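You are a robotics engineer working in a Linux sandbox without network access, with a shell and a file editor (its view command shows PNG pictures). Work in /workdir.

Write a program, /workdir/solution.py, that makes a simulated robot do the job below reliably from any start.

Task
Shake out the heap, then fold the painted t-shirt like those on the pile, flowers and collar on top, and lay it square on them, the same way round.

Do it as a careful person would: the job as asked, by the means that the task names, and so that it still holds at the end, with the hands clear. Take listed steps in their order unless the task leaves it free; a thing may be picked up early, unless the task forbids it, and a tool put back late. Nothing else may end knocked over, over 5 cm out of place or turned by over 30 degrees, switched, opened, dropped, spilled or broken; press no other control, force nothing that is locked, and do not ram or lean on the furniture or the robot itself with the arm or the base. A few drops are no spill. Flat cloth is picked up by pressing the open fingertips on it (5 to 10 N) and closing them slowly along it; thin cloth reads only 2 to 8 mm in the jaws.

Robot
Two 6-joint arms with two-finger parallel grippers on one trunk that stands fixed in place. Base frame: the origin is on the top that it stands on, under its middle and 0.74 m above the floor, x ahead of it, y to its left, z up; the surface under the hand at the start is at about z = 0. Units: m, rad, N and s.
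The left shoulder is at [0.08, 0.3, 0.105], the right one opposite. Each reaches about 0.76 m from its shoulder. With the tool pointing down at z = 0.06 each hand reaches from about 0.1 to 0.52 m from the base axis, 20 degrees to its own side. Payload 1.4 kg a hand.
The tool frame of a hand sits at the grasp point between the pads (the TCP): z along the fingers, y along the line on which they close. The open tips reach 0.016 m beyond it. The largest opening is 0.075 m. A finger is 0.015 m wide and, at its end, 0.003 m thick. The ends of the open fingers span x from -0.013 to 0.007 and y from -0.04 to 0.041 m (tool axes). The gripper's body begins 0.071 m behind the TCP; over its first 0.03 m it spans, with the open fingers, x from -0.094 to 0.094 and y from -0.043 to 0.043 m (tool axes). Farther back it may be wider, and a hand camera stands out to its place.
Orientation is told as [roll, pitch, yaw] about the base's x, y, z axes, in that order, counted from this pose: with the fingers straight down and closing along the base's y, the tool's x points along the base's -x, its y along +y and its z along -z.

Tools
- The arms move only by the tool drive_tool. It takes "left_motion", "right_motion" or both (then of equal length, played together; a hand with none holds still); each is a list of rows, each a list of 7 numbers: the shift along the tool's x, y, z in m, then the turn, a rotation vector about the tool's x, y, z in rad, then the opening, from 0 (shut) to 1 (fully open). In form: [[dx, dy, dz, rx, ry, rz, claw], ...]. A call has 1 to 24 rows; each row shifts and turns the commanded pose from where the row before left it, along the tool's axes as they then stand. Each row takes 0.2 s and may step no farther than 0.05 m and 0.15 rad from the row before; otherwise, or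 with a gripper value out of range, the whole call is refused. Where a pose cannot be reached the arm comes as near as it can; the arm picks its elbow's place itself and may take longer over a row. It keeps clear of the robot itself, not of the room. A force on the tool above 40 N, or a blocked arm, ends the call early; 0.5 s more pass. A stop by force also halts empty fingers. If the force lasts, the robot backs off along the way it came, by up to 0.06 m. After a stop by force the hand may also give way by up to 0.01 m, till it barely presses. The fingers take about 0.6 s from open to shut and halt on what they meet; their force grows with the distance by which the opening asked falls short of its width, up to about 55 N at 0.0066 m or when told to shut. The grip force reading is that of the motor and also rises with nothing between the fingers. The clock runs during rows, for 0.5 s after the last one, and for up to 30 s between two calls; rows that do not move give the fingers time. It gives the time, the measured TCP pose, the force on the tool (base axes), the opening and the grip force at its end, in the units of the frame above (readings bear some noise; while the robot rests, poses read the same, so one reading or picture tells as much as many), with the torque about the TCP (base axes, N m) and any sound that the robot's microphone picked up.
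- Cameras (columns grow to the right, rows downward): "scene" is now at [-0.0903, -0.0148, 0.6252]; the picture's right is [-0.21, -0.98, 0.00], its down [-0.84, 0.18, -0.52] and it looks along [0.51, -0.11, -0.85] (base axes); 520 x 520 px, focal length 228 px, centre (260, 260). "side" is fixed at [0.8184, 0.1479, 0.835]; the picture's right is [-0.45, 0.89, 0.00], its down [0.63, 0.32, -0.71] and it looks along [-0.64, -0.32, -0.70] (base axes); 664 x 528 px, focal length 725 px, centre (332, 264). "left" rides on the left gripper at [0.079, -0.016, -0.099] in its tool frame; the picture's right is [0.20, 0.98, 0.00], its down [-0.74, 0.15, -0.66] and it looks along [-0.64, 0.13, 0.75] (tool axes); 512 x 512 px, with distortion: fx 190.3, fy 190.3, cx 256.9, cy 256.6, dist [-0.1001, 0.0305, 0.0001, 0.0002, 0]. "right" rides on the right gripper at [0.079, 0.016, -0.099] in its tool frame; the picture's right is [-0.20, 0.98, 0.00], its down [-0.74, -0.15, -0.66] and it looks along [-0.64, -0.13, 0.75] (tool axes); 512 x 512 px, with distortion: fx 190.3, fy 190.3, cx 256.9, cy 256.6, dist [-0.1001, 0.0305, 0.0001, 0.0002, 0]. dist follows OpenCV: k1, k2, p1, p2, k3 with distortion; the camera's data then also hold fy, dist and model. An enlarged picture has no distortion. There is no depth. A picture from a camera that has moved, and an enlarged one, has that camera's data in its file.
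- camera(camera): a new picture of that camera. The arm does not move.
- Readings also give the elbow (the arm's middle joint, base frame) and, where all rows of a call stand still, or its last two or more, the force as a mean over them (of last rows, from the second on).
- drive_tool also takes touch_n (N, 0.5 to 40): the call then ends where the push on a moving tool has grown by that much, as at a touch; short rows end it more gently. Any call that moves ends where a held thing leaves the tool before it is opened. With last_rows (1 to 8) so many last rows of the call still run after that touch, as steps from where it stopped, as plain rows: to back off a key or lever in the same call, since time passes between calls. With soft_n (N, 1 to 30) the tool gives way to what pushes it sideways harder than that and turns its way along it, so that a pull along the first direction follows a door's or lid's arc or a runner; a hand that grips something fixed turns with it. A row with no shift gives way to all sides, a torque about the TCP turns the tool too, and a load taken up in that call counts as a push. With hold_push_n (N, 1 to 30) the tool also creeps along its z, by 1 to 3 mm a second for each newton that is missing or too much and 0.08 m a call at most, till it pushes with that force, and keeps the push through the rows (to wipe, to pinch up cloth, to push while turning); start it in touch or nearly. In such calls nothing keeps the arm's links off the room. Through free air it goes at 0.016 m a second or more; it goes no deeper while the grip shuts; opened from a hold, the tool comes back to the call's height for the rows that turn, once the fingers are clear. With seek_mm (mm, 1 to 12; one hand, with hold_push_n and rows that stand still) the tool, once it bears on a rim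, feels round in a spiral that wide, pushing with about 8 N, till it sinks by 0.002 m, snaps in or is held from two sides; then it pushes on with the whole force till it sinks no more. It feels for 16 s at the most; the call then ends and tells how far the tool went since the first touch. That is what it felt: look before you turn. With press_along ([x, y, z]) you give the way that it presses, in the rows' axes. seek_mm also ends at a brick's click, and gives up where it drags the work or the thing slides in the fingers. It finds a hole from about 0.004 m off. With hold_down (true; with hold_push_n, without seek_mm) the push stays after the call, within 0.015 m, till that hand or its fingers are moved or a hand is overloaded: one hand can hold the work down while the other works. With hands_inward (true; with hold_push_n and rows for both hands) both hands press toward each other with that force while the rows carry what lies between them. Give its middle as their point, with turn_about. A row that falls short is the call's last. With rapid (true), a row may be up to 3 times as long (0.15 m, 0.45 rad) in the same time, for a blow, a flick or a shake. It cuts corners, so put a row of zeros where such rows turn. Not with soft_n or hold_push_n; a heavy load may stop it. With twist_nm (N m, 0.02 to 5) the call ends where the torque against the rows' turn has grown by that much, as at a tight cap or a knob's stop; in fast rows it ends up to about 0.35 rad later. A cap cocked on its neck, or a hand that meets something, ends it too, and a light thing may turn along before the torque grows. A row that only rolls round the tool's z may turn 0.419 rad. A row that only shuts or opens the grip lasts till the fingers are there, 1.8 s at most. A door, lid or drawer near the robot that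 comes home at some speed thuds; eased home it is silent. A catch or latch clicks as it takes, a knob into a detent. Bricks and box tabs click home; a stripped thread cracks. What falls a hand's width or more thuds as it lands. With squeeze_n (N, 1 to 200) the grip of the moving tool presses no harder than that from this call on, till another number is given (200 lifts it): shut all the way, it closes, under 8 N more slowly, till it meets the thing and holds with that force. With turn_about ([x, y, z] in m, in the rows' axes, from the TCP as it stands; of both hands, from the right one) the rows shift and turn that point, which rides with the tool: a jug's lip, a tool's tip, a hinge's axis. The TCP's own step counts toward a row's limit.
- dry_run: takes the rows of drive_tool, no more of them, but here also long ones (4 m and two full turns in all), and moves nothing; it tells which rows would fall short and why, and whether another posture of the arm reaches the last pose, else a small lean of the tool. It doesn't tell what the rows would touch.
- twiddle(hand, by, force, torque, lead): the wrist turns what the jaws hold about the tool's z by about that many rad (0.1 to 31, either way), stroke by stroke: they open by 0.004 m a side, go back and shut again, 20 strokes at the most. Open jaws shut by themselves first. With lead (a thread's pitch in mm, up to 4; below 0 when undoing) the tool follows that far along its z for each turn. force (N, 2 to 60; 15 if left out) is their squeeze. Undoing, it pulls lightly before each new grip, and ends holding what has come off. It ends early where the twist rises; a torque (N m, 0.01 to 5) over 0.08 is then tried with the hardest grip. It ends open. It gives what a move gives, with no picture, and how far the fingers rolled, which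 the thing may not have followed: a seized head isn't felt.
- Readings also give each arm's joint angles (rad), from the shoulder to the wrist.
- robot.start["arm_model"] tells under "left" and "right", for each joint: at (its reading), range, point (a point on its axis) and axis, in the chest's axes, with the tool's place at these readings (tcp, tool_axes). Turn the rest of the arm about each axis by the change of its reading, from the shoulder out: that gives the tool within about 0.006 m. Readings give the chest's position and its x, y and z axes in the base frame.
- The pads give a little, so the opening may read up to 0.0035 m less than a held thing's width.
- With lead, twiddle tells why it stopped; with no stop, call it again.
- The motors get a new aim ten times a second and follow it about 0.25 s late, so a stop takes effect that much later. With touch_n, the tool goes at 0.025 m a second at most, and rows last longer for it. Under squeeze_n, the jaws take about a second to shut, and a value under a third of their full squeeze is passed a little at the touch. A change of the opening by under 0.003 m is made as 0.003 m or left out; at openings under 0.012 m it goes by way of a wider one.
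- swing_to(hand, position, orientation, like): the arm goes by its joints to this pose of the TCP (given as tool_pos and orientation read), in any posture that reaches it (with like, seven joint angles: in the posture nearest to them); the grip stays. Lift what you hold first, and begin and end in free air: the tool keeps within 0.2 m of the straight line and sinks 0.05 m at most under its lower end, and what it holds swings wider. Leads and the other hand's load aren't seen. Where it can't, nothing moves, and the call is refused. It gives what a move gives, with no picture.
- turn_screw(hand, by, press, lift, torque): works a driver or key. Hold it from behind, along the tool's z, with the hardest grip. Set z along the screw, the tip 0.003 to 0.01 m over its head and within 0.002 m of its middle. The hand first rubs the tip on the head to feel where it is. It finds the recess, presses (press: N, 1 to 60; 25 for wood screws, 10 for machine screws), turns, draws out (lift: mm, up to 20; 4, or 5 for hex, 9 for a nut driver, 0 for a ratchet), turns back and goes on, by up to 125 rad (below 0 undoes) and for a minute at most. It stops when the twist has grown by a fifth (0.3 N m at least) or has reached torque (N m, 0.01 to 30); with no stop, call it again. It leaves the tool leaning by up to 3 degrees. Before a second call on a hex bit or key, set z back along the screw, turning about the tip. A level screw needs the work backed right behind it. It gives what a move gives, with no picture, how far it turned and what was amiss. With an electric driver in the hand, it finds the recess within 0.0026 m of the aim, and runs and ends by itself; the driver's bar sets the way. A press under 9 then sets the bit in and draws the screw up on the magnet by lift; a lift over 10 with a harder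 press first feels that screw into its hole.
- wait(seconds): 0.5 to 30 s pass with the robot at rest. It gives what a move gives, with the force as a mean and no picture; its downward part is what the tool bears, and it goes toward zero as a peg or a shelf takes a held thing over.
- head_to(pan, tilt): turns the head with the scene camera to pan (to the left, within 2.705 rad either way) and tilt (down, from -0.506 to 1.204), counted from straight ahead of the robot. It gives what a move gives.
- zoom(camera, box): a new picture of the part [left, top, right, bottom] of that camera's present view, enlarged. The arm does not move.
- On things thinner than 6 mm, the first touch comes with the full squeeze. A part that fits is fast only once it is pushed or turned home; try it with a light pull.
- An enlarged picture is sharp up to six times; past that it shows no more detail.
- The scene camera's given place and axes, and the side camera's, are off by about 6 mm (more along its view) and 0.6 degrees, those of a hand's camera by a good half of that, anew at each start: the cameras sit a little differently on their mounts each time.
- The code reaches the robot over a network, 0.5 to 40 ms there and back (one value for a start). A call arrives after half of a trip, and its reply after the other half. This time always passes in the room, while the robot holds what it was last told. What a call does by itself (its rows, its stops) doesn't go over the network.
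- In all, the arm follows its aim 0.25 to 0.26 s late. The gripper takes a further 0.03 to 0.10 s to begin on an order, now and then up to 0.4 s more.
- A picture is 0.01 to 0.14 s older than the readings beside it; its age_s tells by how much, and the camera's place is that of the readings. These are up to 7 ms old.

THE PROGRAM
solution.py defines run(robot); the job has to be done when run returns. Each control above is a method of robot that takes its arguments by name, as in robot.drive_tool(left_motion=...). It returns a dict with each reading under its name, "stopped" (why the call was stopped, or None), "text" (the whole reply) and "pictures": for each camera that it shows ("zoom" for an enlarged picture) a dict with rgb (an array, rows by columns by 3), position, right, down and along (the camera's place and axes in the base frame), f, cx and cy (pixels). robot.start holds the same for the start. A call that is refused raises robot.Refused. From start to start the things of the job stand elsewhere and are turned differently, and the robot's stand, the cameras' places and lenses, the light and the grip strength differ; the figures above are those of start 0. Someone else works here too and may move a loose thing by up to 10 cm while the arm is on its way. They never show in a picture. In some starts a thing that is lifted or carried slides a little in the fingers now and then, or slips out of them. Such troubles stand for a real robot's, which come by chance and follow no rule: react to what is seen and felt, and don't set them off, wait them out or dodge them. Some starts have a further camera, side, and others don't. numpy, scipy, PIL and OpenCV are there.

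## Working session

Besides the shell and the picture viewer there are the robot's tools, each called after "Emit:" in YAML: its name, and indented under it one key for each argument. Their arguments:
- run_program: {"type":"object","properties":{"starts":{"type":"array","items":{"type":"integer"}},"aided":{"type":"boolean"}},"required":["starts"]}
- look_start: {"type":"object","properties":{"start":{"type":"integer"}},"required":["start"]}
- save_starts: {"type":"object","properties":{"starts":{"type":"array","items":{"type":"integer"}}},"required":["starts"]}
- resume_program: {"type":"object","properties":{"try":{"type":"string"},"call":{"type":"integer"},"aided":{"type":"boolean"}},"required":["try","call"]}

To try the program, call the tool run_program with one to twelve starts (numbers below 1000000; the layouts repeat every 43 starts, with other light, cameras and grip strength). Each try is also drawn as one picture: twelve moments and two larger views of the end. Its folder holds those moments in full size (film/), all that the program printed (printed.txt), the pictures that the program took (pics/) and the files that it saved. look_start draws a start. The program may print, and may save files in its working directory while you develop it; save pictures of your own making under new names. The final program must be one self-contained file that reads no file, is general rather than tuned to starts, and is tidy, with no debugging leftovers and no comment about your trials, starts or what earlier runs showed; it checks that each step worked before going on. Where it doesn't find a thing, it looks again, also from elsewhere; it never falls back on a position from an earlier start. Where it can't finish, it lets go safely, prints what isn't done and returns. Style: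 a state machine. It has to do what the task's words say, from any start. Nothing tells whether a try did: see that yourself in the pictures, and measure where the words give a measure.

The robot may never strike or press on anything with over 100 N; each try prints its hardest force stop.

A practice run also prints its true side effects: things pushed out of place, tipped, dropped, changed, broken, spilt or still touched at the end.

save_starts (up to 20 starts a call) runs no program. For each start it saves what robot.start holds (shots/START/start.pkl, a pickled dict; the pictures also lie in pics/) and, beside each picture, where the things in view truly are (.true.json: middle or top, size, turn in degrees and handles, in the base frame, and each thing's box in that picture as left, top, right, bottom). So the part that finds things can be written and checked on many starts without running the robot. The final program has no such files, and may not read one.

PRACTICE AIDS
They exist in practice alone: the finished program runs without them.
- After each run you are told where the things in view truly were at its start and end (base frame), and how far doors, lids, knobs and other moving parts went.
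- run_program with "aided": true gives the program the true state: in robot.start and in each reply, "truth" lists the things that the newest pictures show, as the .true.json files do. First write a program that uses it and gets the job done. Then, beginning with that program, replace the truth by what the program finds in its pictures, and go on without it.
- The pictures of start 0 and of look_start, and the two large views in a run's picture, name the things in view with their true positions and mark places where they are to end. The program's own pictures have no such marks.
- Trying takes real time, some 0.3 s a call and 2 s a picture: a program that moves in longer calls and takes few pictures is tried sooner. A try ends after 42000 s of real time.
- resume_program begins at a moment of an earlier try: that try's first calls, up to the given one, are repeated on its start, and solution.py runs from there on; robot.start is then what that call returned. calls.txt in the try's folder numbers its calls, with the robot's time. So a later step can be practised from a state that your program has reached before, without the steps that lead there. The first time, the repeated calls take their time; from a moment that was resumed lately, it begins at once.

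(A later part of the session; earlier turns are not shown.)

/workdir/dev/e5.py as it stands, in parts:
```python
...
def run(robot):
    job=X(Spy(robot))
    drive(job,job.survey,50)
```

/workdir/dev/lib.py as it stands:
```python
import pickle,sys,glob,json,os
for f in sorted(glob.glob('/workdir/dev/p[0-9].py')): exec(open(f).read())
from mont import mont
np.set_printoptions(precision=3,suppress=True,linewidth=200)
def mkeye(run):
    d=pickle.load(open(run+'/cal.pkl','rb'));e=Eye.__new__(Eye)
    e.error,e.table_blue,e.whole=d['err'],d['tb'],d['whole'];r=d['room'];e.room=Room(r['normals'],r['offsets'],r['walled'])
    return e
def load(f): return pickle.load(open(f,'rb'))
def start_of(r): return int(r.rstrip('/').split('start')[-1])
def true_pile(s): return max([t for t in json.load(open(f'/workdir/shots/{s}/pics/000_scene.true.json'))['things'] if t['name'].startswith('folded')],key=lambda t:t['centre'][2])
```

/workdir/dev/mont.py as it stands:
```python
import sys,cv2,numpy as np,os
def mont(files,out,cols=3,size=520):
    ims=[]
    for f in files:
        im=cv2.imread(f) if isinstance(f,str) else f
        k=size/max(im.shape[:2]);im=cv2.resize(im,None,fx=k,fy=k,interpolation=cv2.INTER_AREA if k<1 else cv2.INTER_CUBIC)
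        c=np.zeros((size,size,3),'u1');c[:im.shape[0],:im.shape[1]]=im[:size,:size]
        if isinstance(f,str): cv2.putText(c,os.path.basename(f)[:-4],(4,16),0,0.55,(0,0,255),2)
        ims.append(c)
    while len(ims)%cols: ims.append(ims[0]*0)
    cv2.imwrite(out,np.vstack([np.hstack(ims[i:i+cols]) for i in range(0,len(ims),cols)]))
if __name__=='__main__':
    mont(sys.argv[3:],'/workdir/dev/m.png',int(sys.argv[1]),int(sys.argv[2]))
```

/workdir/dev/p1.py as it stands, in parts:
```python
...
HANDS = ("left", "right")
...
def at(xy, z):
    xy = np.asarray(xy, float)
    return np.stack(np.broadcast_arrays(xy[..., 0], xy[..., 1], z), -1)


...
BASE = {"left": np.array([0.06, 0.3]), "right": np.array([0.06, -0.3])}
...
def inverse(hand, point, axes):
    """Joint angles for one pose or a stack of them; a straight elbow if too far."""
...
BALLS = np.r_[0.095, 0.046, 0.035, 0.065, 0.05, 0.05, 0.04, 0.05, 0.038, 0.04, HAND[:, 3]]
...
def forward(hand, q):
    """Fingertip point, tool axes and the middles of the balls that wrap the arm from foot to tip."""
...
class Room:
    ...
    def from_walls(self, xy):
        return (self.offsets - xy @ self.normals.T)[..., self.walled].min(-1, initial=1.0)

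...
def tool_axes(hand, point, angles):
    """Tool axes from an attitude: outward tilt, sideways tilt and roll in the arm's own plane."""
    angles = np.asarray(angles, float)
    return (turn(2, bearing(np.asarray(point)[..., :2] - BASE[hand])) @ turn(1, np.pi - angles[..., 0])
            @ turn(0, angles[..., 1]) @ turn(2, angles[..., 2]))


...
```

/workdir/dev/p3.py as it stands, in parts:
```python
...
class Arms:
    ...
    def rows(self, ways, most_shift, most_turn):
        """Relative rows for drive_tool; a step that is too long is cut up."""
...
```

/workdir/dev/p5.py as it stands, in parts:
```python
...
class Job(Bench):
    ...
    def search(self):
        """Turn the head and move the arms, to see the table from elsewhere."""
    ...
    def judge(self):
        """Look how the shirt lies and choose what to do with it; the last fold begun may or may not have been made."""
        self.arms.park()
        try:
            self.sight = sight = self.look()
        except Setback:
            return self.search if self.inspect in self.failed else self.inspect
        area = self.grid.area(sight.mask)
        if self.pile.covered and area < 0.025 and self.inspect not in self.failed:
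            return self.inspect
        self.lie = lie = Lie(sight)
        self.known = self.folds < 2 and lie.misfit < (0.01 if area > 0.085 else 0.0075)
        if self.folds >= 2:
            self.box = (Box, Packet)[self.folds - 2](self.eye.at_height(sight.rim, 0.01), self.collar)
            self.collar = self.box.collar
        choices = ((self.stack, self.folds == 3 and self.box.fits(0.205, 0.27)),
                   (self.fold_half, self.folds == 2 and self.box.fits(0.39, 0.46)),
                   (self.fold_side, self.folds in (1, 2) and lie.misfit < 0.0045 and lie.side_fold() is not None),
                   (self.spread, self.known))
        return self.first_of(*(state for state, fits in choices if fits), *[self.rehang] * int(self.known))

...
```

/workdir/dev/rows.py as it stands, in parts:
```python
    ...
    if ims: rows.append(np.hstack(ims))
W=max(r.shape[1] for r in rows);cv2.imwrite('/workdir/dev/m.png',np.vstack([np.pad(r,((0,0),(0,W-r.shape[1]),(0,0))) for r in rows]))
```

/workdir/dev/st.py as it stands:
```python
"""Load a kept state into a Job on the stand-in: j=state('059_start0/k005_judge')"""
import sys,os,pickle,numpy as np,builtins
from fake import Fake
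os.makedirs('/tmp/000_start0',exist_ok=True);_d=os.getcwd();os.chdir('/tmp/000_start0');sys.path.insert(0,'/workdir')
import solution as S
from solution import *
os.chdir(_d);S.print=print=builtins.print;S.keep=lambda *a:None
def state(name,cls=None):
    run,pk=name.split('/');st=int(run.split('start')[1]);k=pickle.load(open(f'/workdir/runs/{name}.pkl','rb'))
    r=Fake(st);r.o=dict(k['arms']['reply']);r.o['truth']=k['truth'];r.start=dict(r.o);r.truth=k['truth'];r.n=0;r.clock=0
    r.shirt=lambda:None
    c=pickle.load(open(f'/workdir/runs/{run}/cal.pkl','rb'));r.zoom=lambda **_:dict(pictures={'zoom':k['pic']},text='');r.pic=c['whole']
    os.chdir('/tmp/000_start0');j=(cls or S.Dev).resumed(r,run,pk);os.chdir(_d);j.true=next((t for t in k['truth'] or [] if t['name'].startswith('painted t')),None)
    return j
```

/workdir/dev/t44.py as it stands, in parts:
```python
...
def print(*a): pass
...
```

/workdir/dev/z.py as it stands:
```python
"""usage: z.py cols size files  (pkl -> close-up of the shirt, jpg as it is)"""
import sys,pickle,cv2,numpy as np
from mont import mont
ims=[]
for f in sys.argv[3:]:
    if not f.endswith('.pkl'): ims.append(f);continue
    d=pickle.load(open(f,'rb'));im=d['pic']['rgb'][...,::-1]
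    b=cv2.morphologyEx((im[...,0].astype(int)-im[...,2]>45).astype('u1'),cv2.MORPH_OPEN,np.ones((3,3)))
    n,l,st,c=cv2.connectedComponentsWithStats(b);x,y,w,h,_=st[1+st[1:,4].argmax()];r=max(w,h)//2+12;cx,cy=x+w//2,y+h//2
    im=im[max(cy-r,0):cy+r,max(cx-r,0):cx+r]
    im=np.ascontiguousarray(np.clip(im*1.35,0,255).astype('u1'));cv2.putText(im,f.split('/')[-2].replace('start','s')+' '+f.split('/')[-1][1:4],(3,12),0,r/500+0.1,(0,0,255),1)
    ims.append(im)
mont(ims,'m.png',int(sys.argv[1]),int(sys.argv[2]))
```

```bash
cd /workdir/dev && cat > ju.py <<'E'
"""ju.py size run...: the judged lies of runs in rows, with what followed"""
import sys,glob,re,cv2,numpy as np
S=int(sys.argv[1]);rows=[]
for r in sys.argv[2:]:
    d=f'/workdir/runs/{r}/';L=open(d+'log.txt').read();ims=[]
    for m in re.finditer(r'KEEP (k\d+_judge).*?\n(.*?)(?=STATE judge|\Z)',L,re.S):
        st=re.findall(r'STATE (\w+)',m[2])
        if not ims and not st: continue
        if any(x in st for x in('fold_half','stack')) : continue
        im=cv2.imread(d+m[1]+'.jpg');o=cv2.resize(im,(S,S*370//420),interpolation=cv2.INTER_AREA)
        cv2.putText(o,m[1][1:4],(3,12),0,0.4,(0,0,255),1);cv2.putText(o,' '.join(x[:4] for x in st),(3,o.shape[0]-5),0,0.4,(0,255,255),1);ims.append(o)
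    rows.append(np.hstack(ims[1:10]))
W=max(r.shape[1] for r in rows);cv2.imwrite('/workdir/dev/m.png',np.vstack([np.pad(r,((0,0),(0,W-r.shape[1]),(0,0))) for r in rows]))
E
python3 ju.py 215 089_start{4,12,11,21,14,23}
```

```text
(no output)
```

View /workdir/dev/m.png

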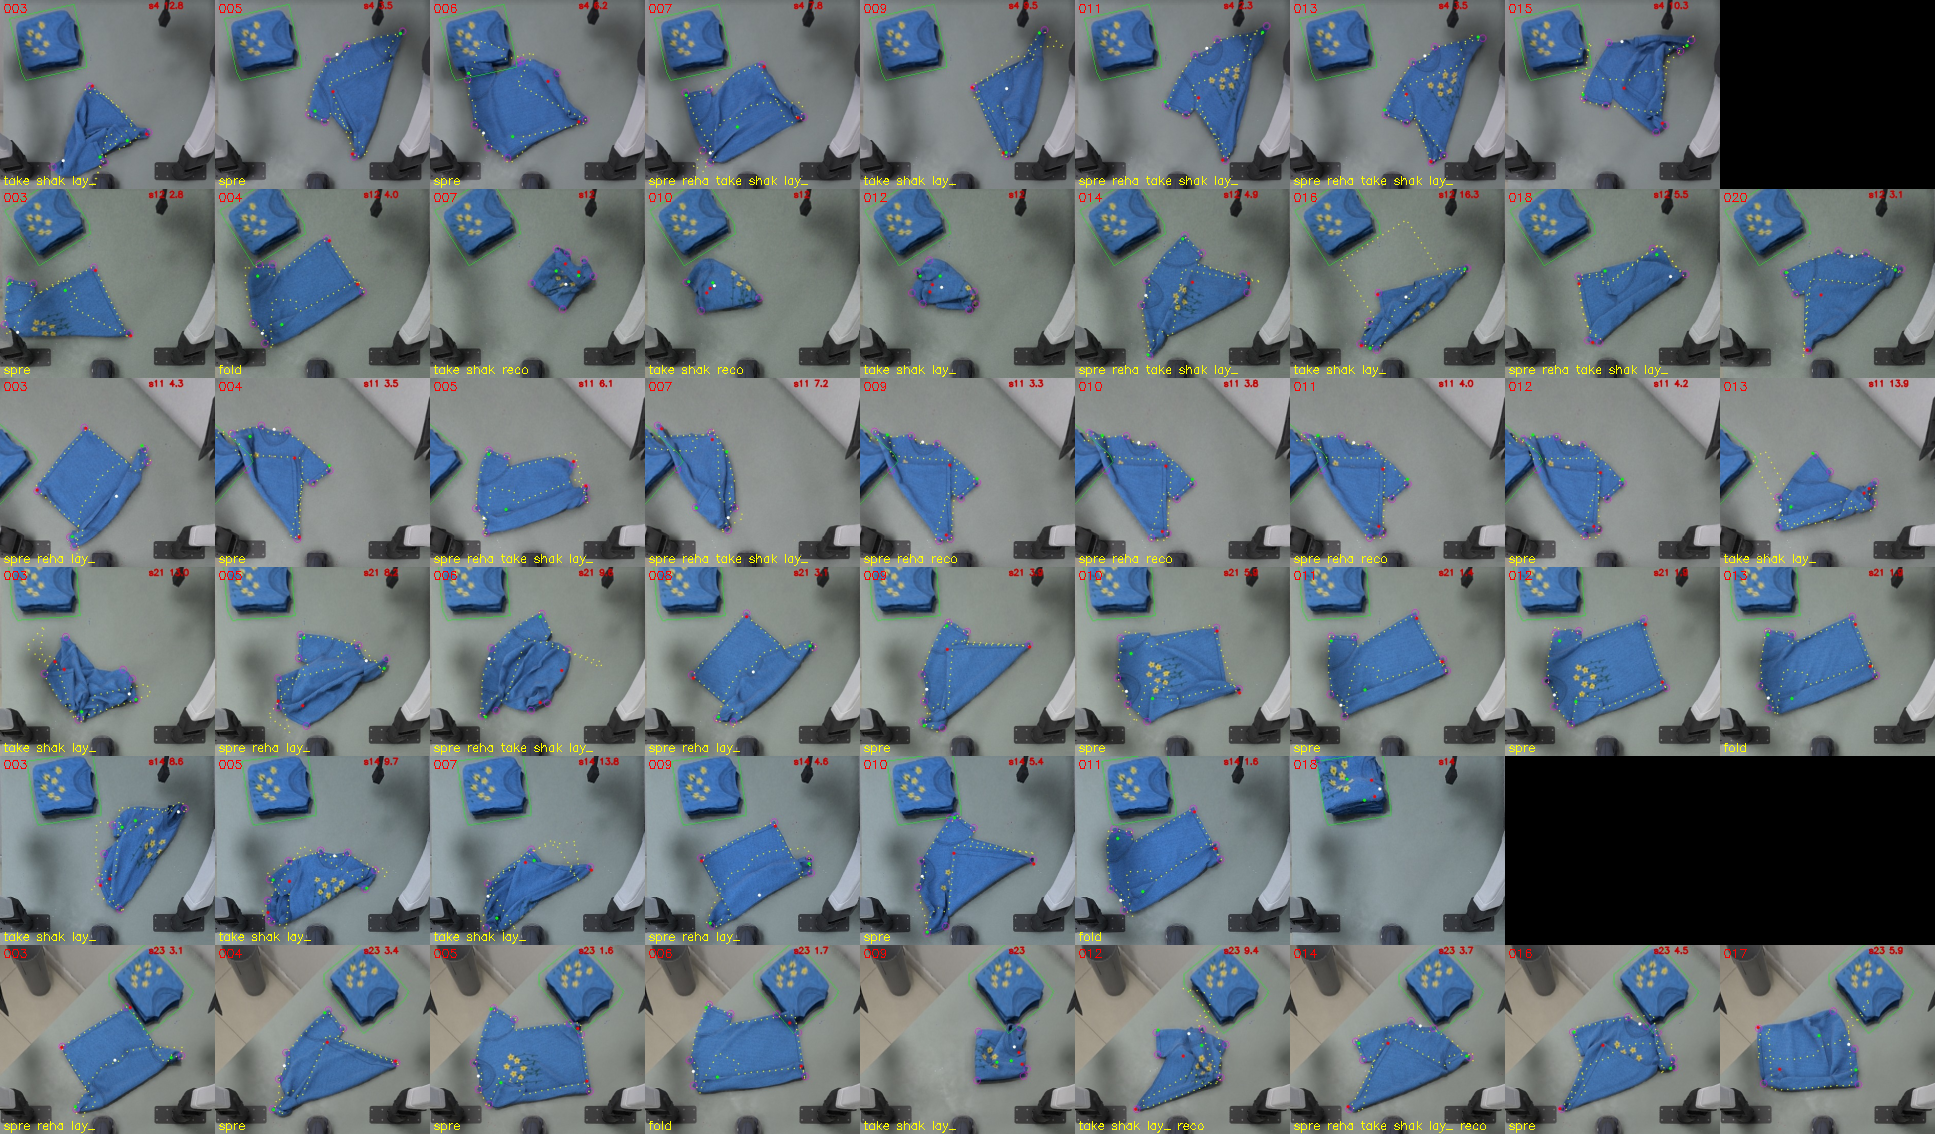

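```bash
cd /workdir/dev && cat > t56.py <<'E'
from st import *
j=state('089_start23/k014_judge');print(j.room.normals.round(2).tolist(),j.room.offsets,j.room.walled,j.room.hemmed_in,{h:j.room.from_walls(BASE[h]) for h in HANDS})
E
python3 t56.py; sed -n 196,201p ../runs/089_start23/calls.txt | cut -c1-400; ls ../runs/089_start23/film; grep -h -o "the [a-z ]* leant on something, up to [0-9]* N\|hardest press[^']*" ../runs/08[89]*/log.txt | sort | uniq -c; python3 z.py 3 560 ../shots/23/pics/*scene.png ../shots/23/pics/*side.png ../shots/23/pics/*right.png 2>&1 | tail -1; ls ../shots/23/pics
```

```text
[[0.7, 0.71], [-0.71, 0.7], [-0.7, -0.71], [0.71, -0.7]] [0.445 0.455 0.4   0.765] [False False False  True] {'left': np.False_, 'right': np.False_} {'left': np.float64(0.9324777523407044), 'right': np.float64(0.5119321937607939)}
196 329.9 s drive_tool
197 331.9 s drive_tool
198 334.4 s drive_tool
199 336.7 s drive_tool
200 338.5 s drive_tool
201 340.6 s drive_tool
00_0s.png
01_20s.png
02_44s.png
03_68s.png
04_73s.png
05_99s.png
06_118s.png
07_159s.png
08_222s.png
09_277s.png
10_345s.png
11_424s.png
     14 hardest press of base, trunk or arm so far: 33 N
      1 the right forearm leant on something, up to 19 N
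      1 the right forearm leant on something, up to 20 N
      1 the right forearm leant on something, up to 26 N
      1 the right forearm leant on something, up to 31 N
      2 the right forearm leant on something, up to 33 N
      1 the right upper arm leant on something, up to 25 N
      1 the right upper arm leant on something, up to 26 N
000_left.json
000_left.png
000_left.true.json
000_right.json
000_right.png
000_right.true.json
000_scene.json
000_scene.png
000_scene.true.json
000_side.json
000_side.png
000_side.true.json
```

View /workdir/runs/089_start23/film.png

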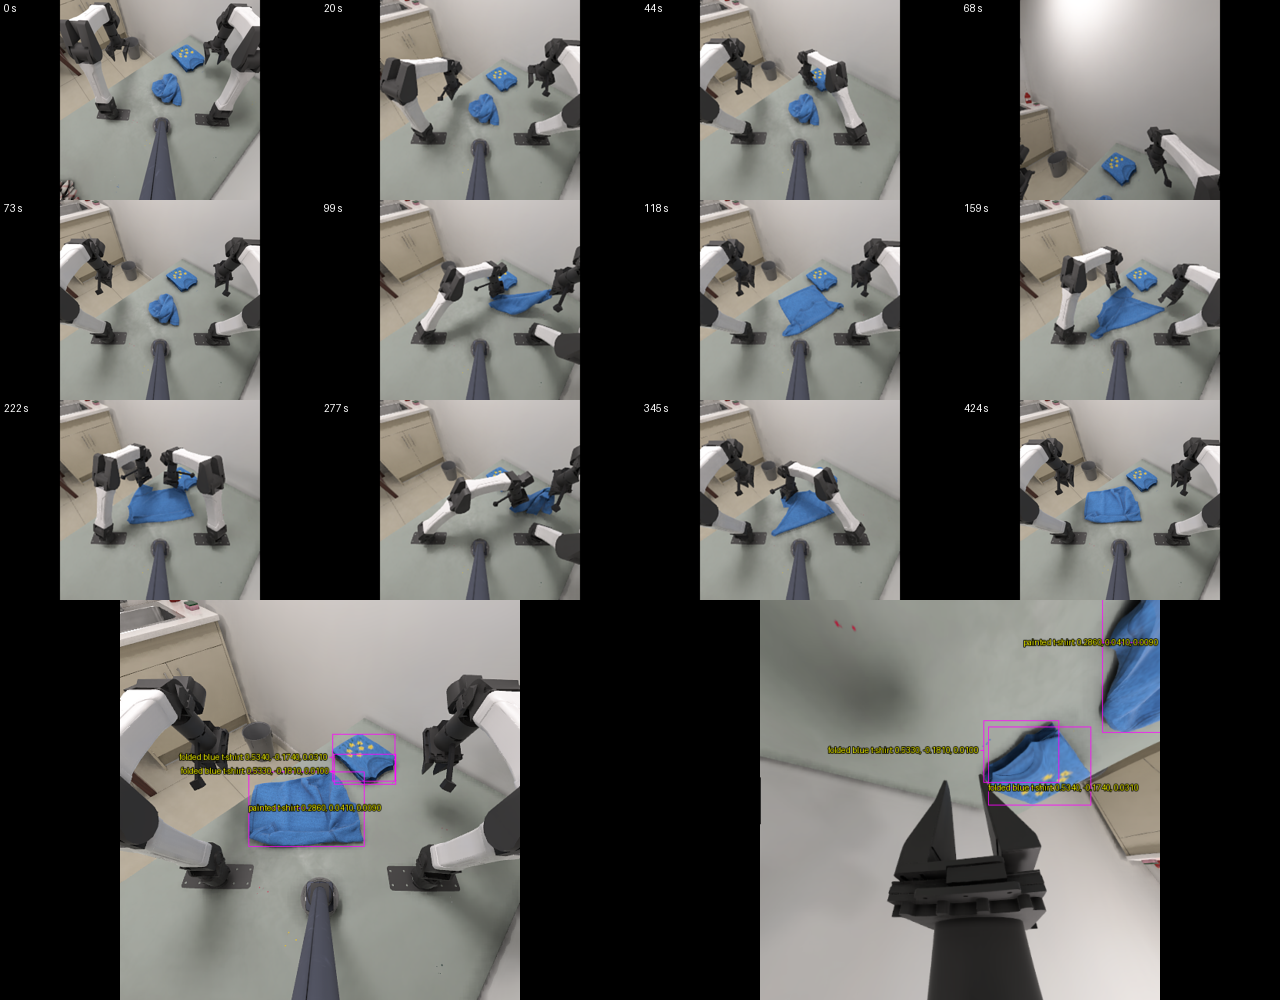

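```bash
cd /workdir/dev && cat > t57.py <<'E'
from st import *
import glob,re
names='foot shoulder up1 up2 hump fore1 fore2 end wrist w2 motor p1 p2 p3 p4 stalk cam fingers tips'.split()
for f in sorted(glob.glob('../runs/0[5-9]*/log.txt')):
    L=open(f).read().split('\n');seen=set()
    for i,l in enumerate(L):
        if 'would meet' in l:
            p=[x for x in L[max(i-3,0):i] if x.startswith('PINCH')]
            m=re.search(r'(\w+) hand out of reach[^(]*\((.*?)\)',l)
            if not p or p[0].count('array')<4: print(f[8:-8],'nopinch',m[1],m[2][:90]);continue
            g=eval(p[0][6:],{'array':np.array});now=[np.array(eval(x)) for x in re.findall(r'[LR] (\[.*?\])',l)]
            for z in (max(now[0][2]-0.016,0.055),):
                B=[forward(h,inverse(h,at(g[h][0],z),tool_axes(h,g[h][0],g[h][1])))[2] for h in HANDS]
                G=cdist(*B)-BALLS[:,None]-BALLS;o=np.argsort(G.ravel())[:3]
                print(f[8:-8],m[1],m[2][-32:],[(names[k//19],names[k%19],round(G.ravel()[k],3).item()) for k in o])
E
python3 t57.py; grep -h -o "would meet [a-z' ]*" ../runs/*/log.txt | sort | uniq -c; cat fake.py | head -60
```

```text
088_start9 left ; short by 0.006 m and 0.017 rad [('hump', 'w2', 0.022), ('up2', 'p1', 0.037), ('fore1', 'w2', 0.038)]
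088_start9 left m; short by 0.01 m and 0.017 rad [('hump', 'w2', 0.021), ('up2', 'p1', 0.037), ('fore1', 'w2', 0.037)]
088_start9 left ; short by 0.014 m and 0.035 rad [('hump', 'w2', 0.014), ('fore1', 'w2', 0.024), ('up2', 'p1', 0.03)]
088_start9 left ; short by 0.007 m and 0.017 rad [('hump', 'w2', 0.023), ('up2', 'p1', 0.035), ('fore1', 'w2', 0.041)]
088_start9 left ; short by 0.016 m and 0.035 rad [('hump', 'w2', 0.013), ('fore1', 'w2', 0.022), ('up2', 'p1', 0.03)]
088_start9 left ; short by 0.009 m and 0.017 rad [('hump', 'w2', 0.023), ('up2', 'p1', 0.036), ('fore1', 'w2', 0.041)]
088_start9 left m; short by 0.01 m and 0.017 rad [('hump', 'w2', 0.023), ('up2', 'p1', 0.036), ('fore1', 'w2', 0.041)]
089_start10 nopinch left row 4: the arm would meet the other arm; short by 0.009 m and 0.0 rad
089_start10 nopinch left row 1: the arm would meet the other arm; short by 0.021 m and 0.017 rad
089_start10 nopinch left row 1: the arm would meet the other arm; short by 0.023 m and 0.017 rad
089_start10 nopinch left row 1: the arm would meet the other arm; short by 0.023 m and 0.017 rad
089_start10 nopinch left row 1: the arm would meet the other arm; short by 0.023 m and 0.017 rad
089_start10 nopinch left row 1: the arm would meet the other arm; short by 0.023 m and 0.017 rad
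089_start10 nopinch left row 1: the arm would meet the other arm; short by 0.022 m and 0.017 rad
089_start10 nopinch left row 1: the arm would meet the other arm; short by 0.022 m and 0.017 rad
089_start3 left ; short by 0.009 m and 0.017 rad [('w2', 'up2', 0.023), ('w2', 'hump', 0.023), ('end', 'hump', 0.034)]
089_start3 left ; short by 0.009 m and 0.017 rad [('w2', 'up2', 0.025), ('w2', 'hump', 0.029), ('end', 'hump', 0.032)]
089_start3 right ; short by 0.005 m and 0.017 rad [('w2', 'up2', 0.025), ('w2', 'hump', 0.03), ('end', 'hump', 0.032)]
     52 would meet the other arm
     45 would meet the robot's body
"""A kinematic stand-in robot for catching plain programming errors before a real try."""
import pickle,sys,os,numpy as np,cv2
from scipy.spatial.transform import Rotation as Rot
class Fake:
    class Refused(Exception): pass
    def __init__(s,start,pic=None):
        s.start=pickle.load(open(f'/workdir/shots/{start}/start.pkl','rb'));s.start['truth']=__import__('json').load(open(f'/workdir/shots/{start}/pics/000_scene.true.json'))['things'];s.o=dict(s.start);s.pic=pic or s.start['pictures']['scene'];s.t=0;g=sorted(__import__('glob').glob(f'/workdir/runs/*_start{start}/k002_heap.pkl'));s.pic=pickle.load(open(g[0],'rb'))['pic'] if g else s.pic;s.cmd={}
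    def head_to(s,**k): return dict(s.o)
    def wait(s,**k): return dict(s.o)
    def camera(s,**k): return dict(pictures={k['camera']:s.pic},text='')
    def zoom(s,camera,box):
        k=520/(box[2]-box[0]);p=dict(s.pic)
        p['rgb']=cv2.warpAffine(p['rgb'],np.array([[k,0,-box[0]*k],[0,k,-box[1]*k]]),(520,520));p['f']*=k;p['cx']=(p['cx']-box[0])*k;p['cy']=(p['cy']-box[1])*k
        return dict(pictures={'zoom':p},text='')
    def drive_tool(s,**k):
        D=np.diag([-1.,1,-1]);m=3 if k.get('rapid') else 1
        for h in('left','right'):
            if h+'_motion' not in k: continue
            p=np.array(s.cmd.get(h,s.o[h+'_tool_pos']));R=Rot.from_euler('xyz',s.o[h+'_orientation']).as_matrix()@D
            assert 1<=len(k[h+'_motion'])<=24
            for r in k[h+'_motion']:
                assert np.linalg.norm(r[:3])<=0.05*m and np.linalg.norm(r[3:6])<=0.15*m,r
                p=p+R@r[:3];R=R@Rot.from_rotvec(r[3:6]).as_matrix()
            
            s.cmd[h]=p.copy();p[2]=max(p[2],0.016);s.o[h+'_tool_pos']=p.round(4).tolist();s.o[h+'_orientation']=Rot.from_matrix(R@D).as_euler('xyz').tolist();s.o[h+'_grip_width']=round(max(0.003,r[6]*0.075),4)
            n=len(k[h+'_motion'])
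        s.t+=0.5+0.2*n;s.o['clock']=round(s.t,1)
        return dict(s.o)
if __name__=='__main__':
    st=int(sys.argv[1]);d=f'/tmp/fake_start{st}';os.makedirs(d,exist_ok=True);os.chdir(d)
    for f in os.listdir(d): os.remove(f)
    sys.path.insert(0,'/workdir');import solution
    solution.run(Fake(st))
```

```bash
cd /workdir/dev && ls ../runs/089_start14/pics | tail -24; cat ../runs/089_start14/pics/$(ls ../runs/089_start14/pics | grep json | tail -1) | head -c 900; echo; sed -n 212,228p ../runs/089_start14/calls.txt; cat t52.py; grep -n "def load" -A12 lib.py | head -40
```

```text
228_zoom.json
228_zoom.png
238_zoom.json
238_zoom.png
239_zoom.json
239_zoom.png
252_zoom.json
252_zoom.png
254_scene.json
254_scene.png
255_zoom.json
255_zoom.png
257_scene.json
257_scene.png
258_zoom.json
258_zoom.png
260_scene.json
260_scene.png
261_zoom.json
261_zoom.png
263_scene.json
263_scene.png
270_zoom.json
270_zoom.png
{"position": [-0.0859, -0.0001, 0.6283], "right": [-0.0016, -1.0, 0.0], "down": [-0.8309, 0.0013, -0.5565], "along": [0.5565, -0.0009, -0.8309], "f": 361.5, "cx": 260.3, "cy": 166.5, "age_s": 0.119}
212 388.6 s drive_tool
213 389.7 s drive_tool
214 396.9 s drive_tool
215 399.4 s drive_tool
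216 399.5 s zoom
217 401.1 s head_to
218 401.1 s camera
219 401.1 s zoom
220 402.7 s head_to
221 402.8 s camera
222 402.8 s zoom
223 404.9 s head_to
224 404.9 s camera
225 405.0 s zoom
226 406.7 s head_to
227 406.7 s camera
228 410.1 s drive_tool
exec(open('lib.py').read())
for f in sys.argv[1:]:
    pts,yl,truth,pd=load(f);p=Pile.__new__(Pile);vars(p).update(pd)
    try: v=Verdict(p,pts,yl)
    except Setback as e: print(f,e);continue
    print(f[8:],'off',(v.offsets*1000).round(),'bulge',(v.bulges*1000).round(),'fill %.2f top %.3f'%(v.fill,v.top),'fl',yl.sum(),(pts[yl,:2].mean(0)-p.flowers.mean(0)).round(3),'size',p.size,np.round(list(v.measures.values()),1))
9:def load(f): return pickle.load(open(f,'rb'))
10-def start_of(r): return int(r.rstrip('/').split('start')[-1])
11-def true_pile(s): return max([t for t in json.load(open(f'/workdir/shots/{s}/pics/000_scene.true.json'))['things'] if t['name'].startswith('folded')],key=lambda t:t['centre'][2])
```

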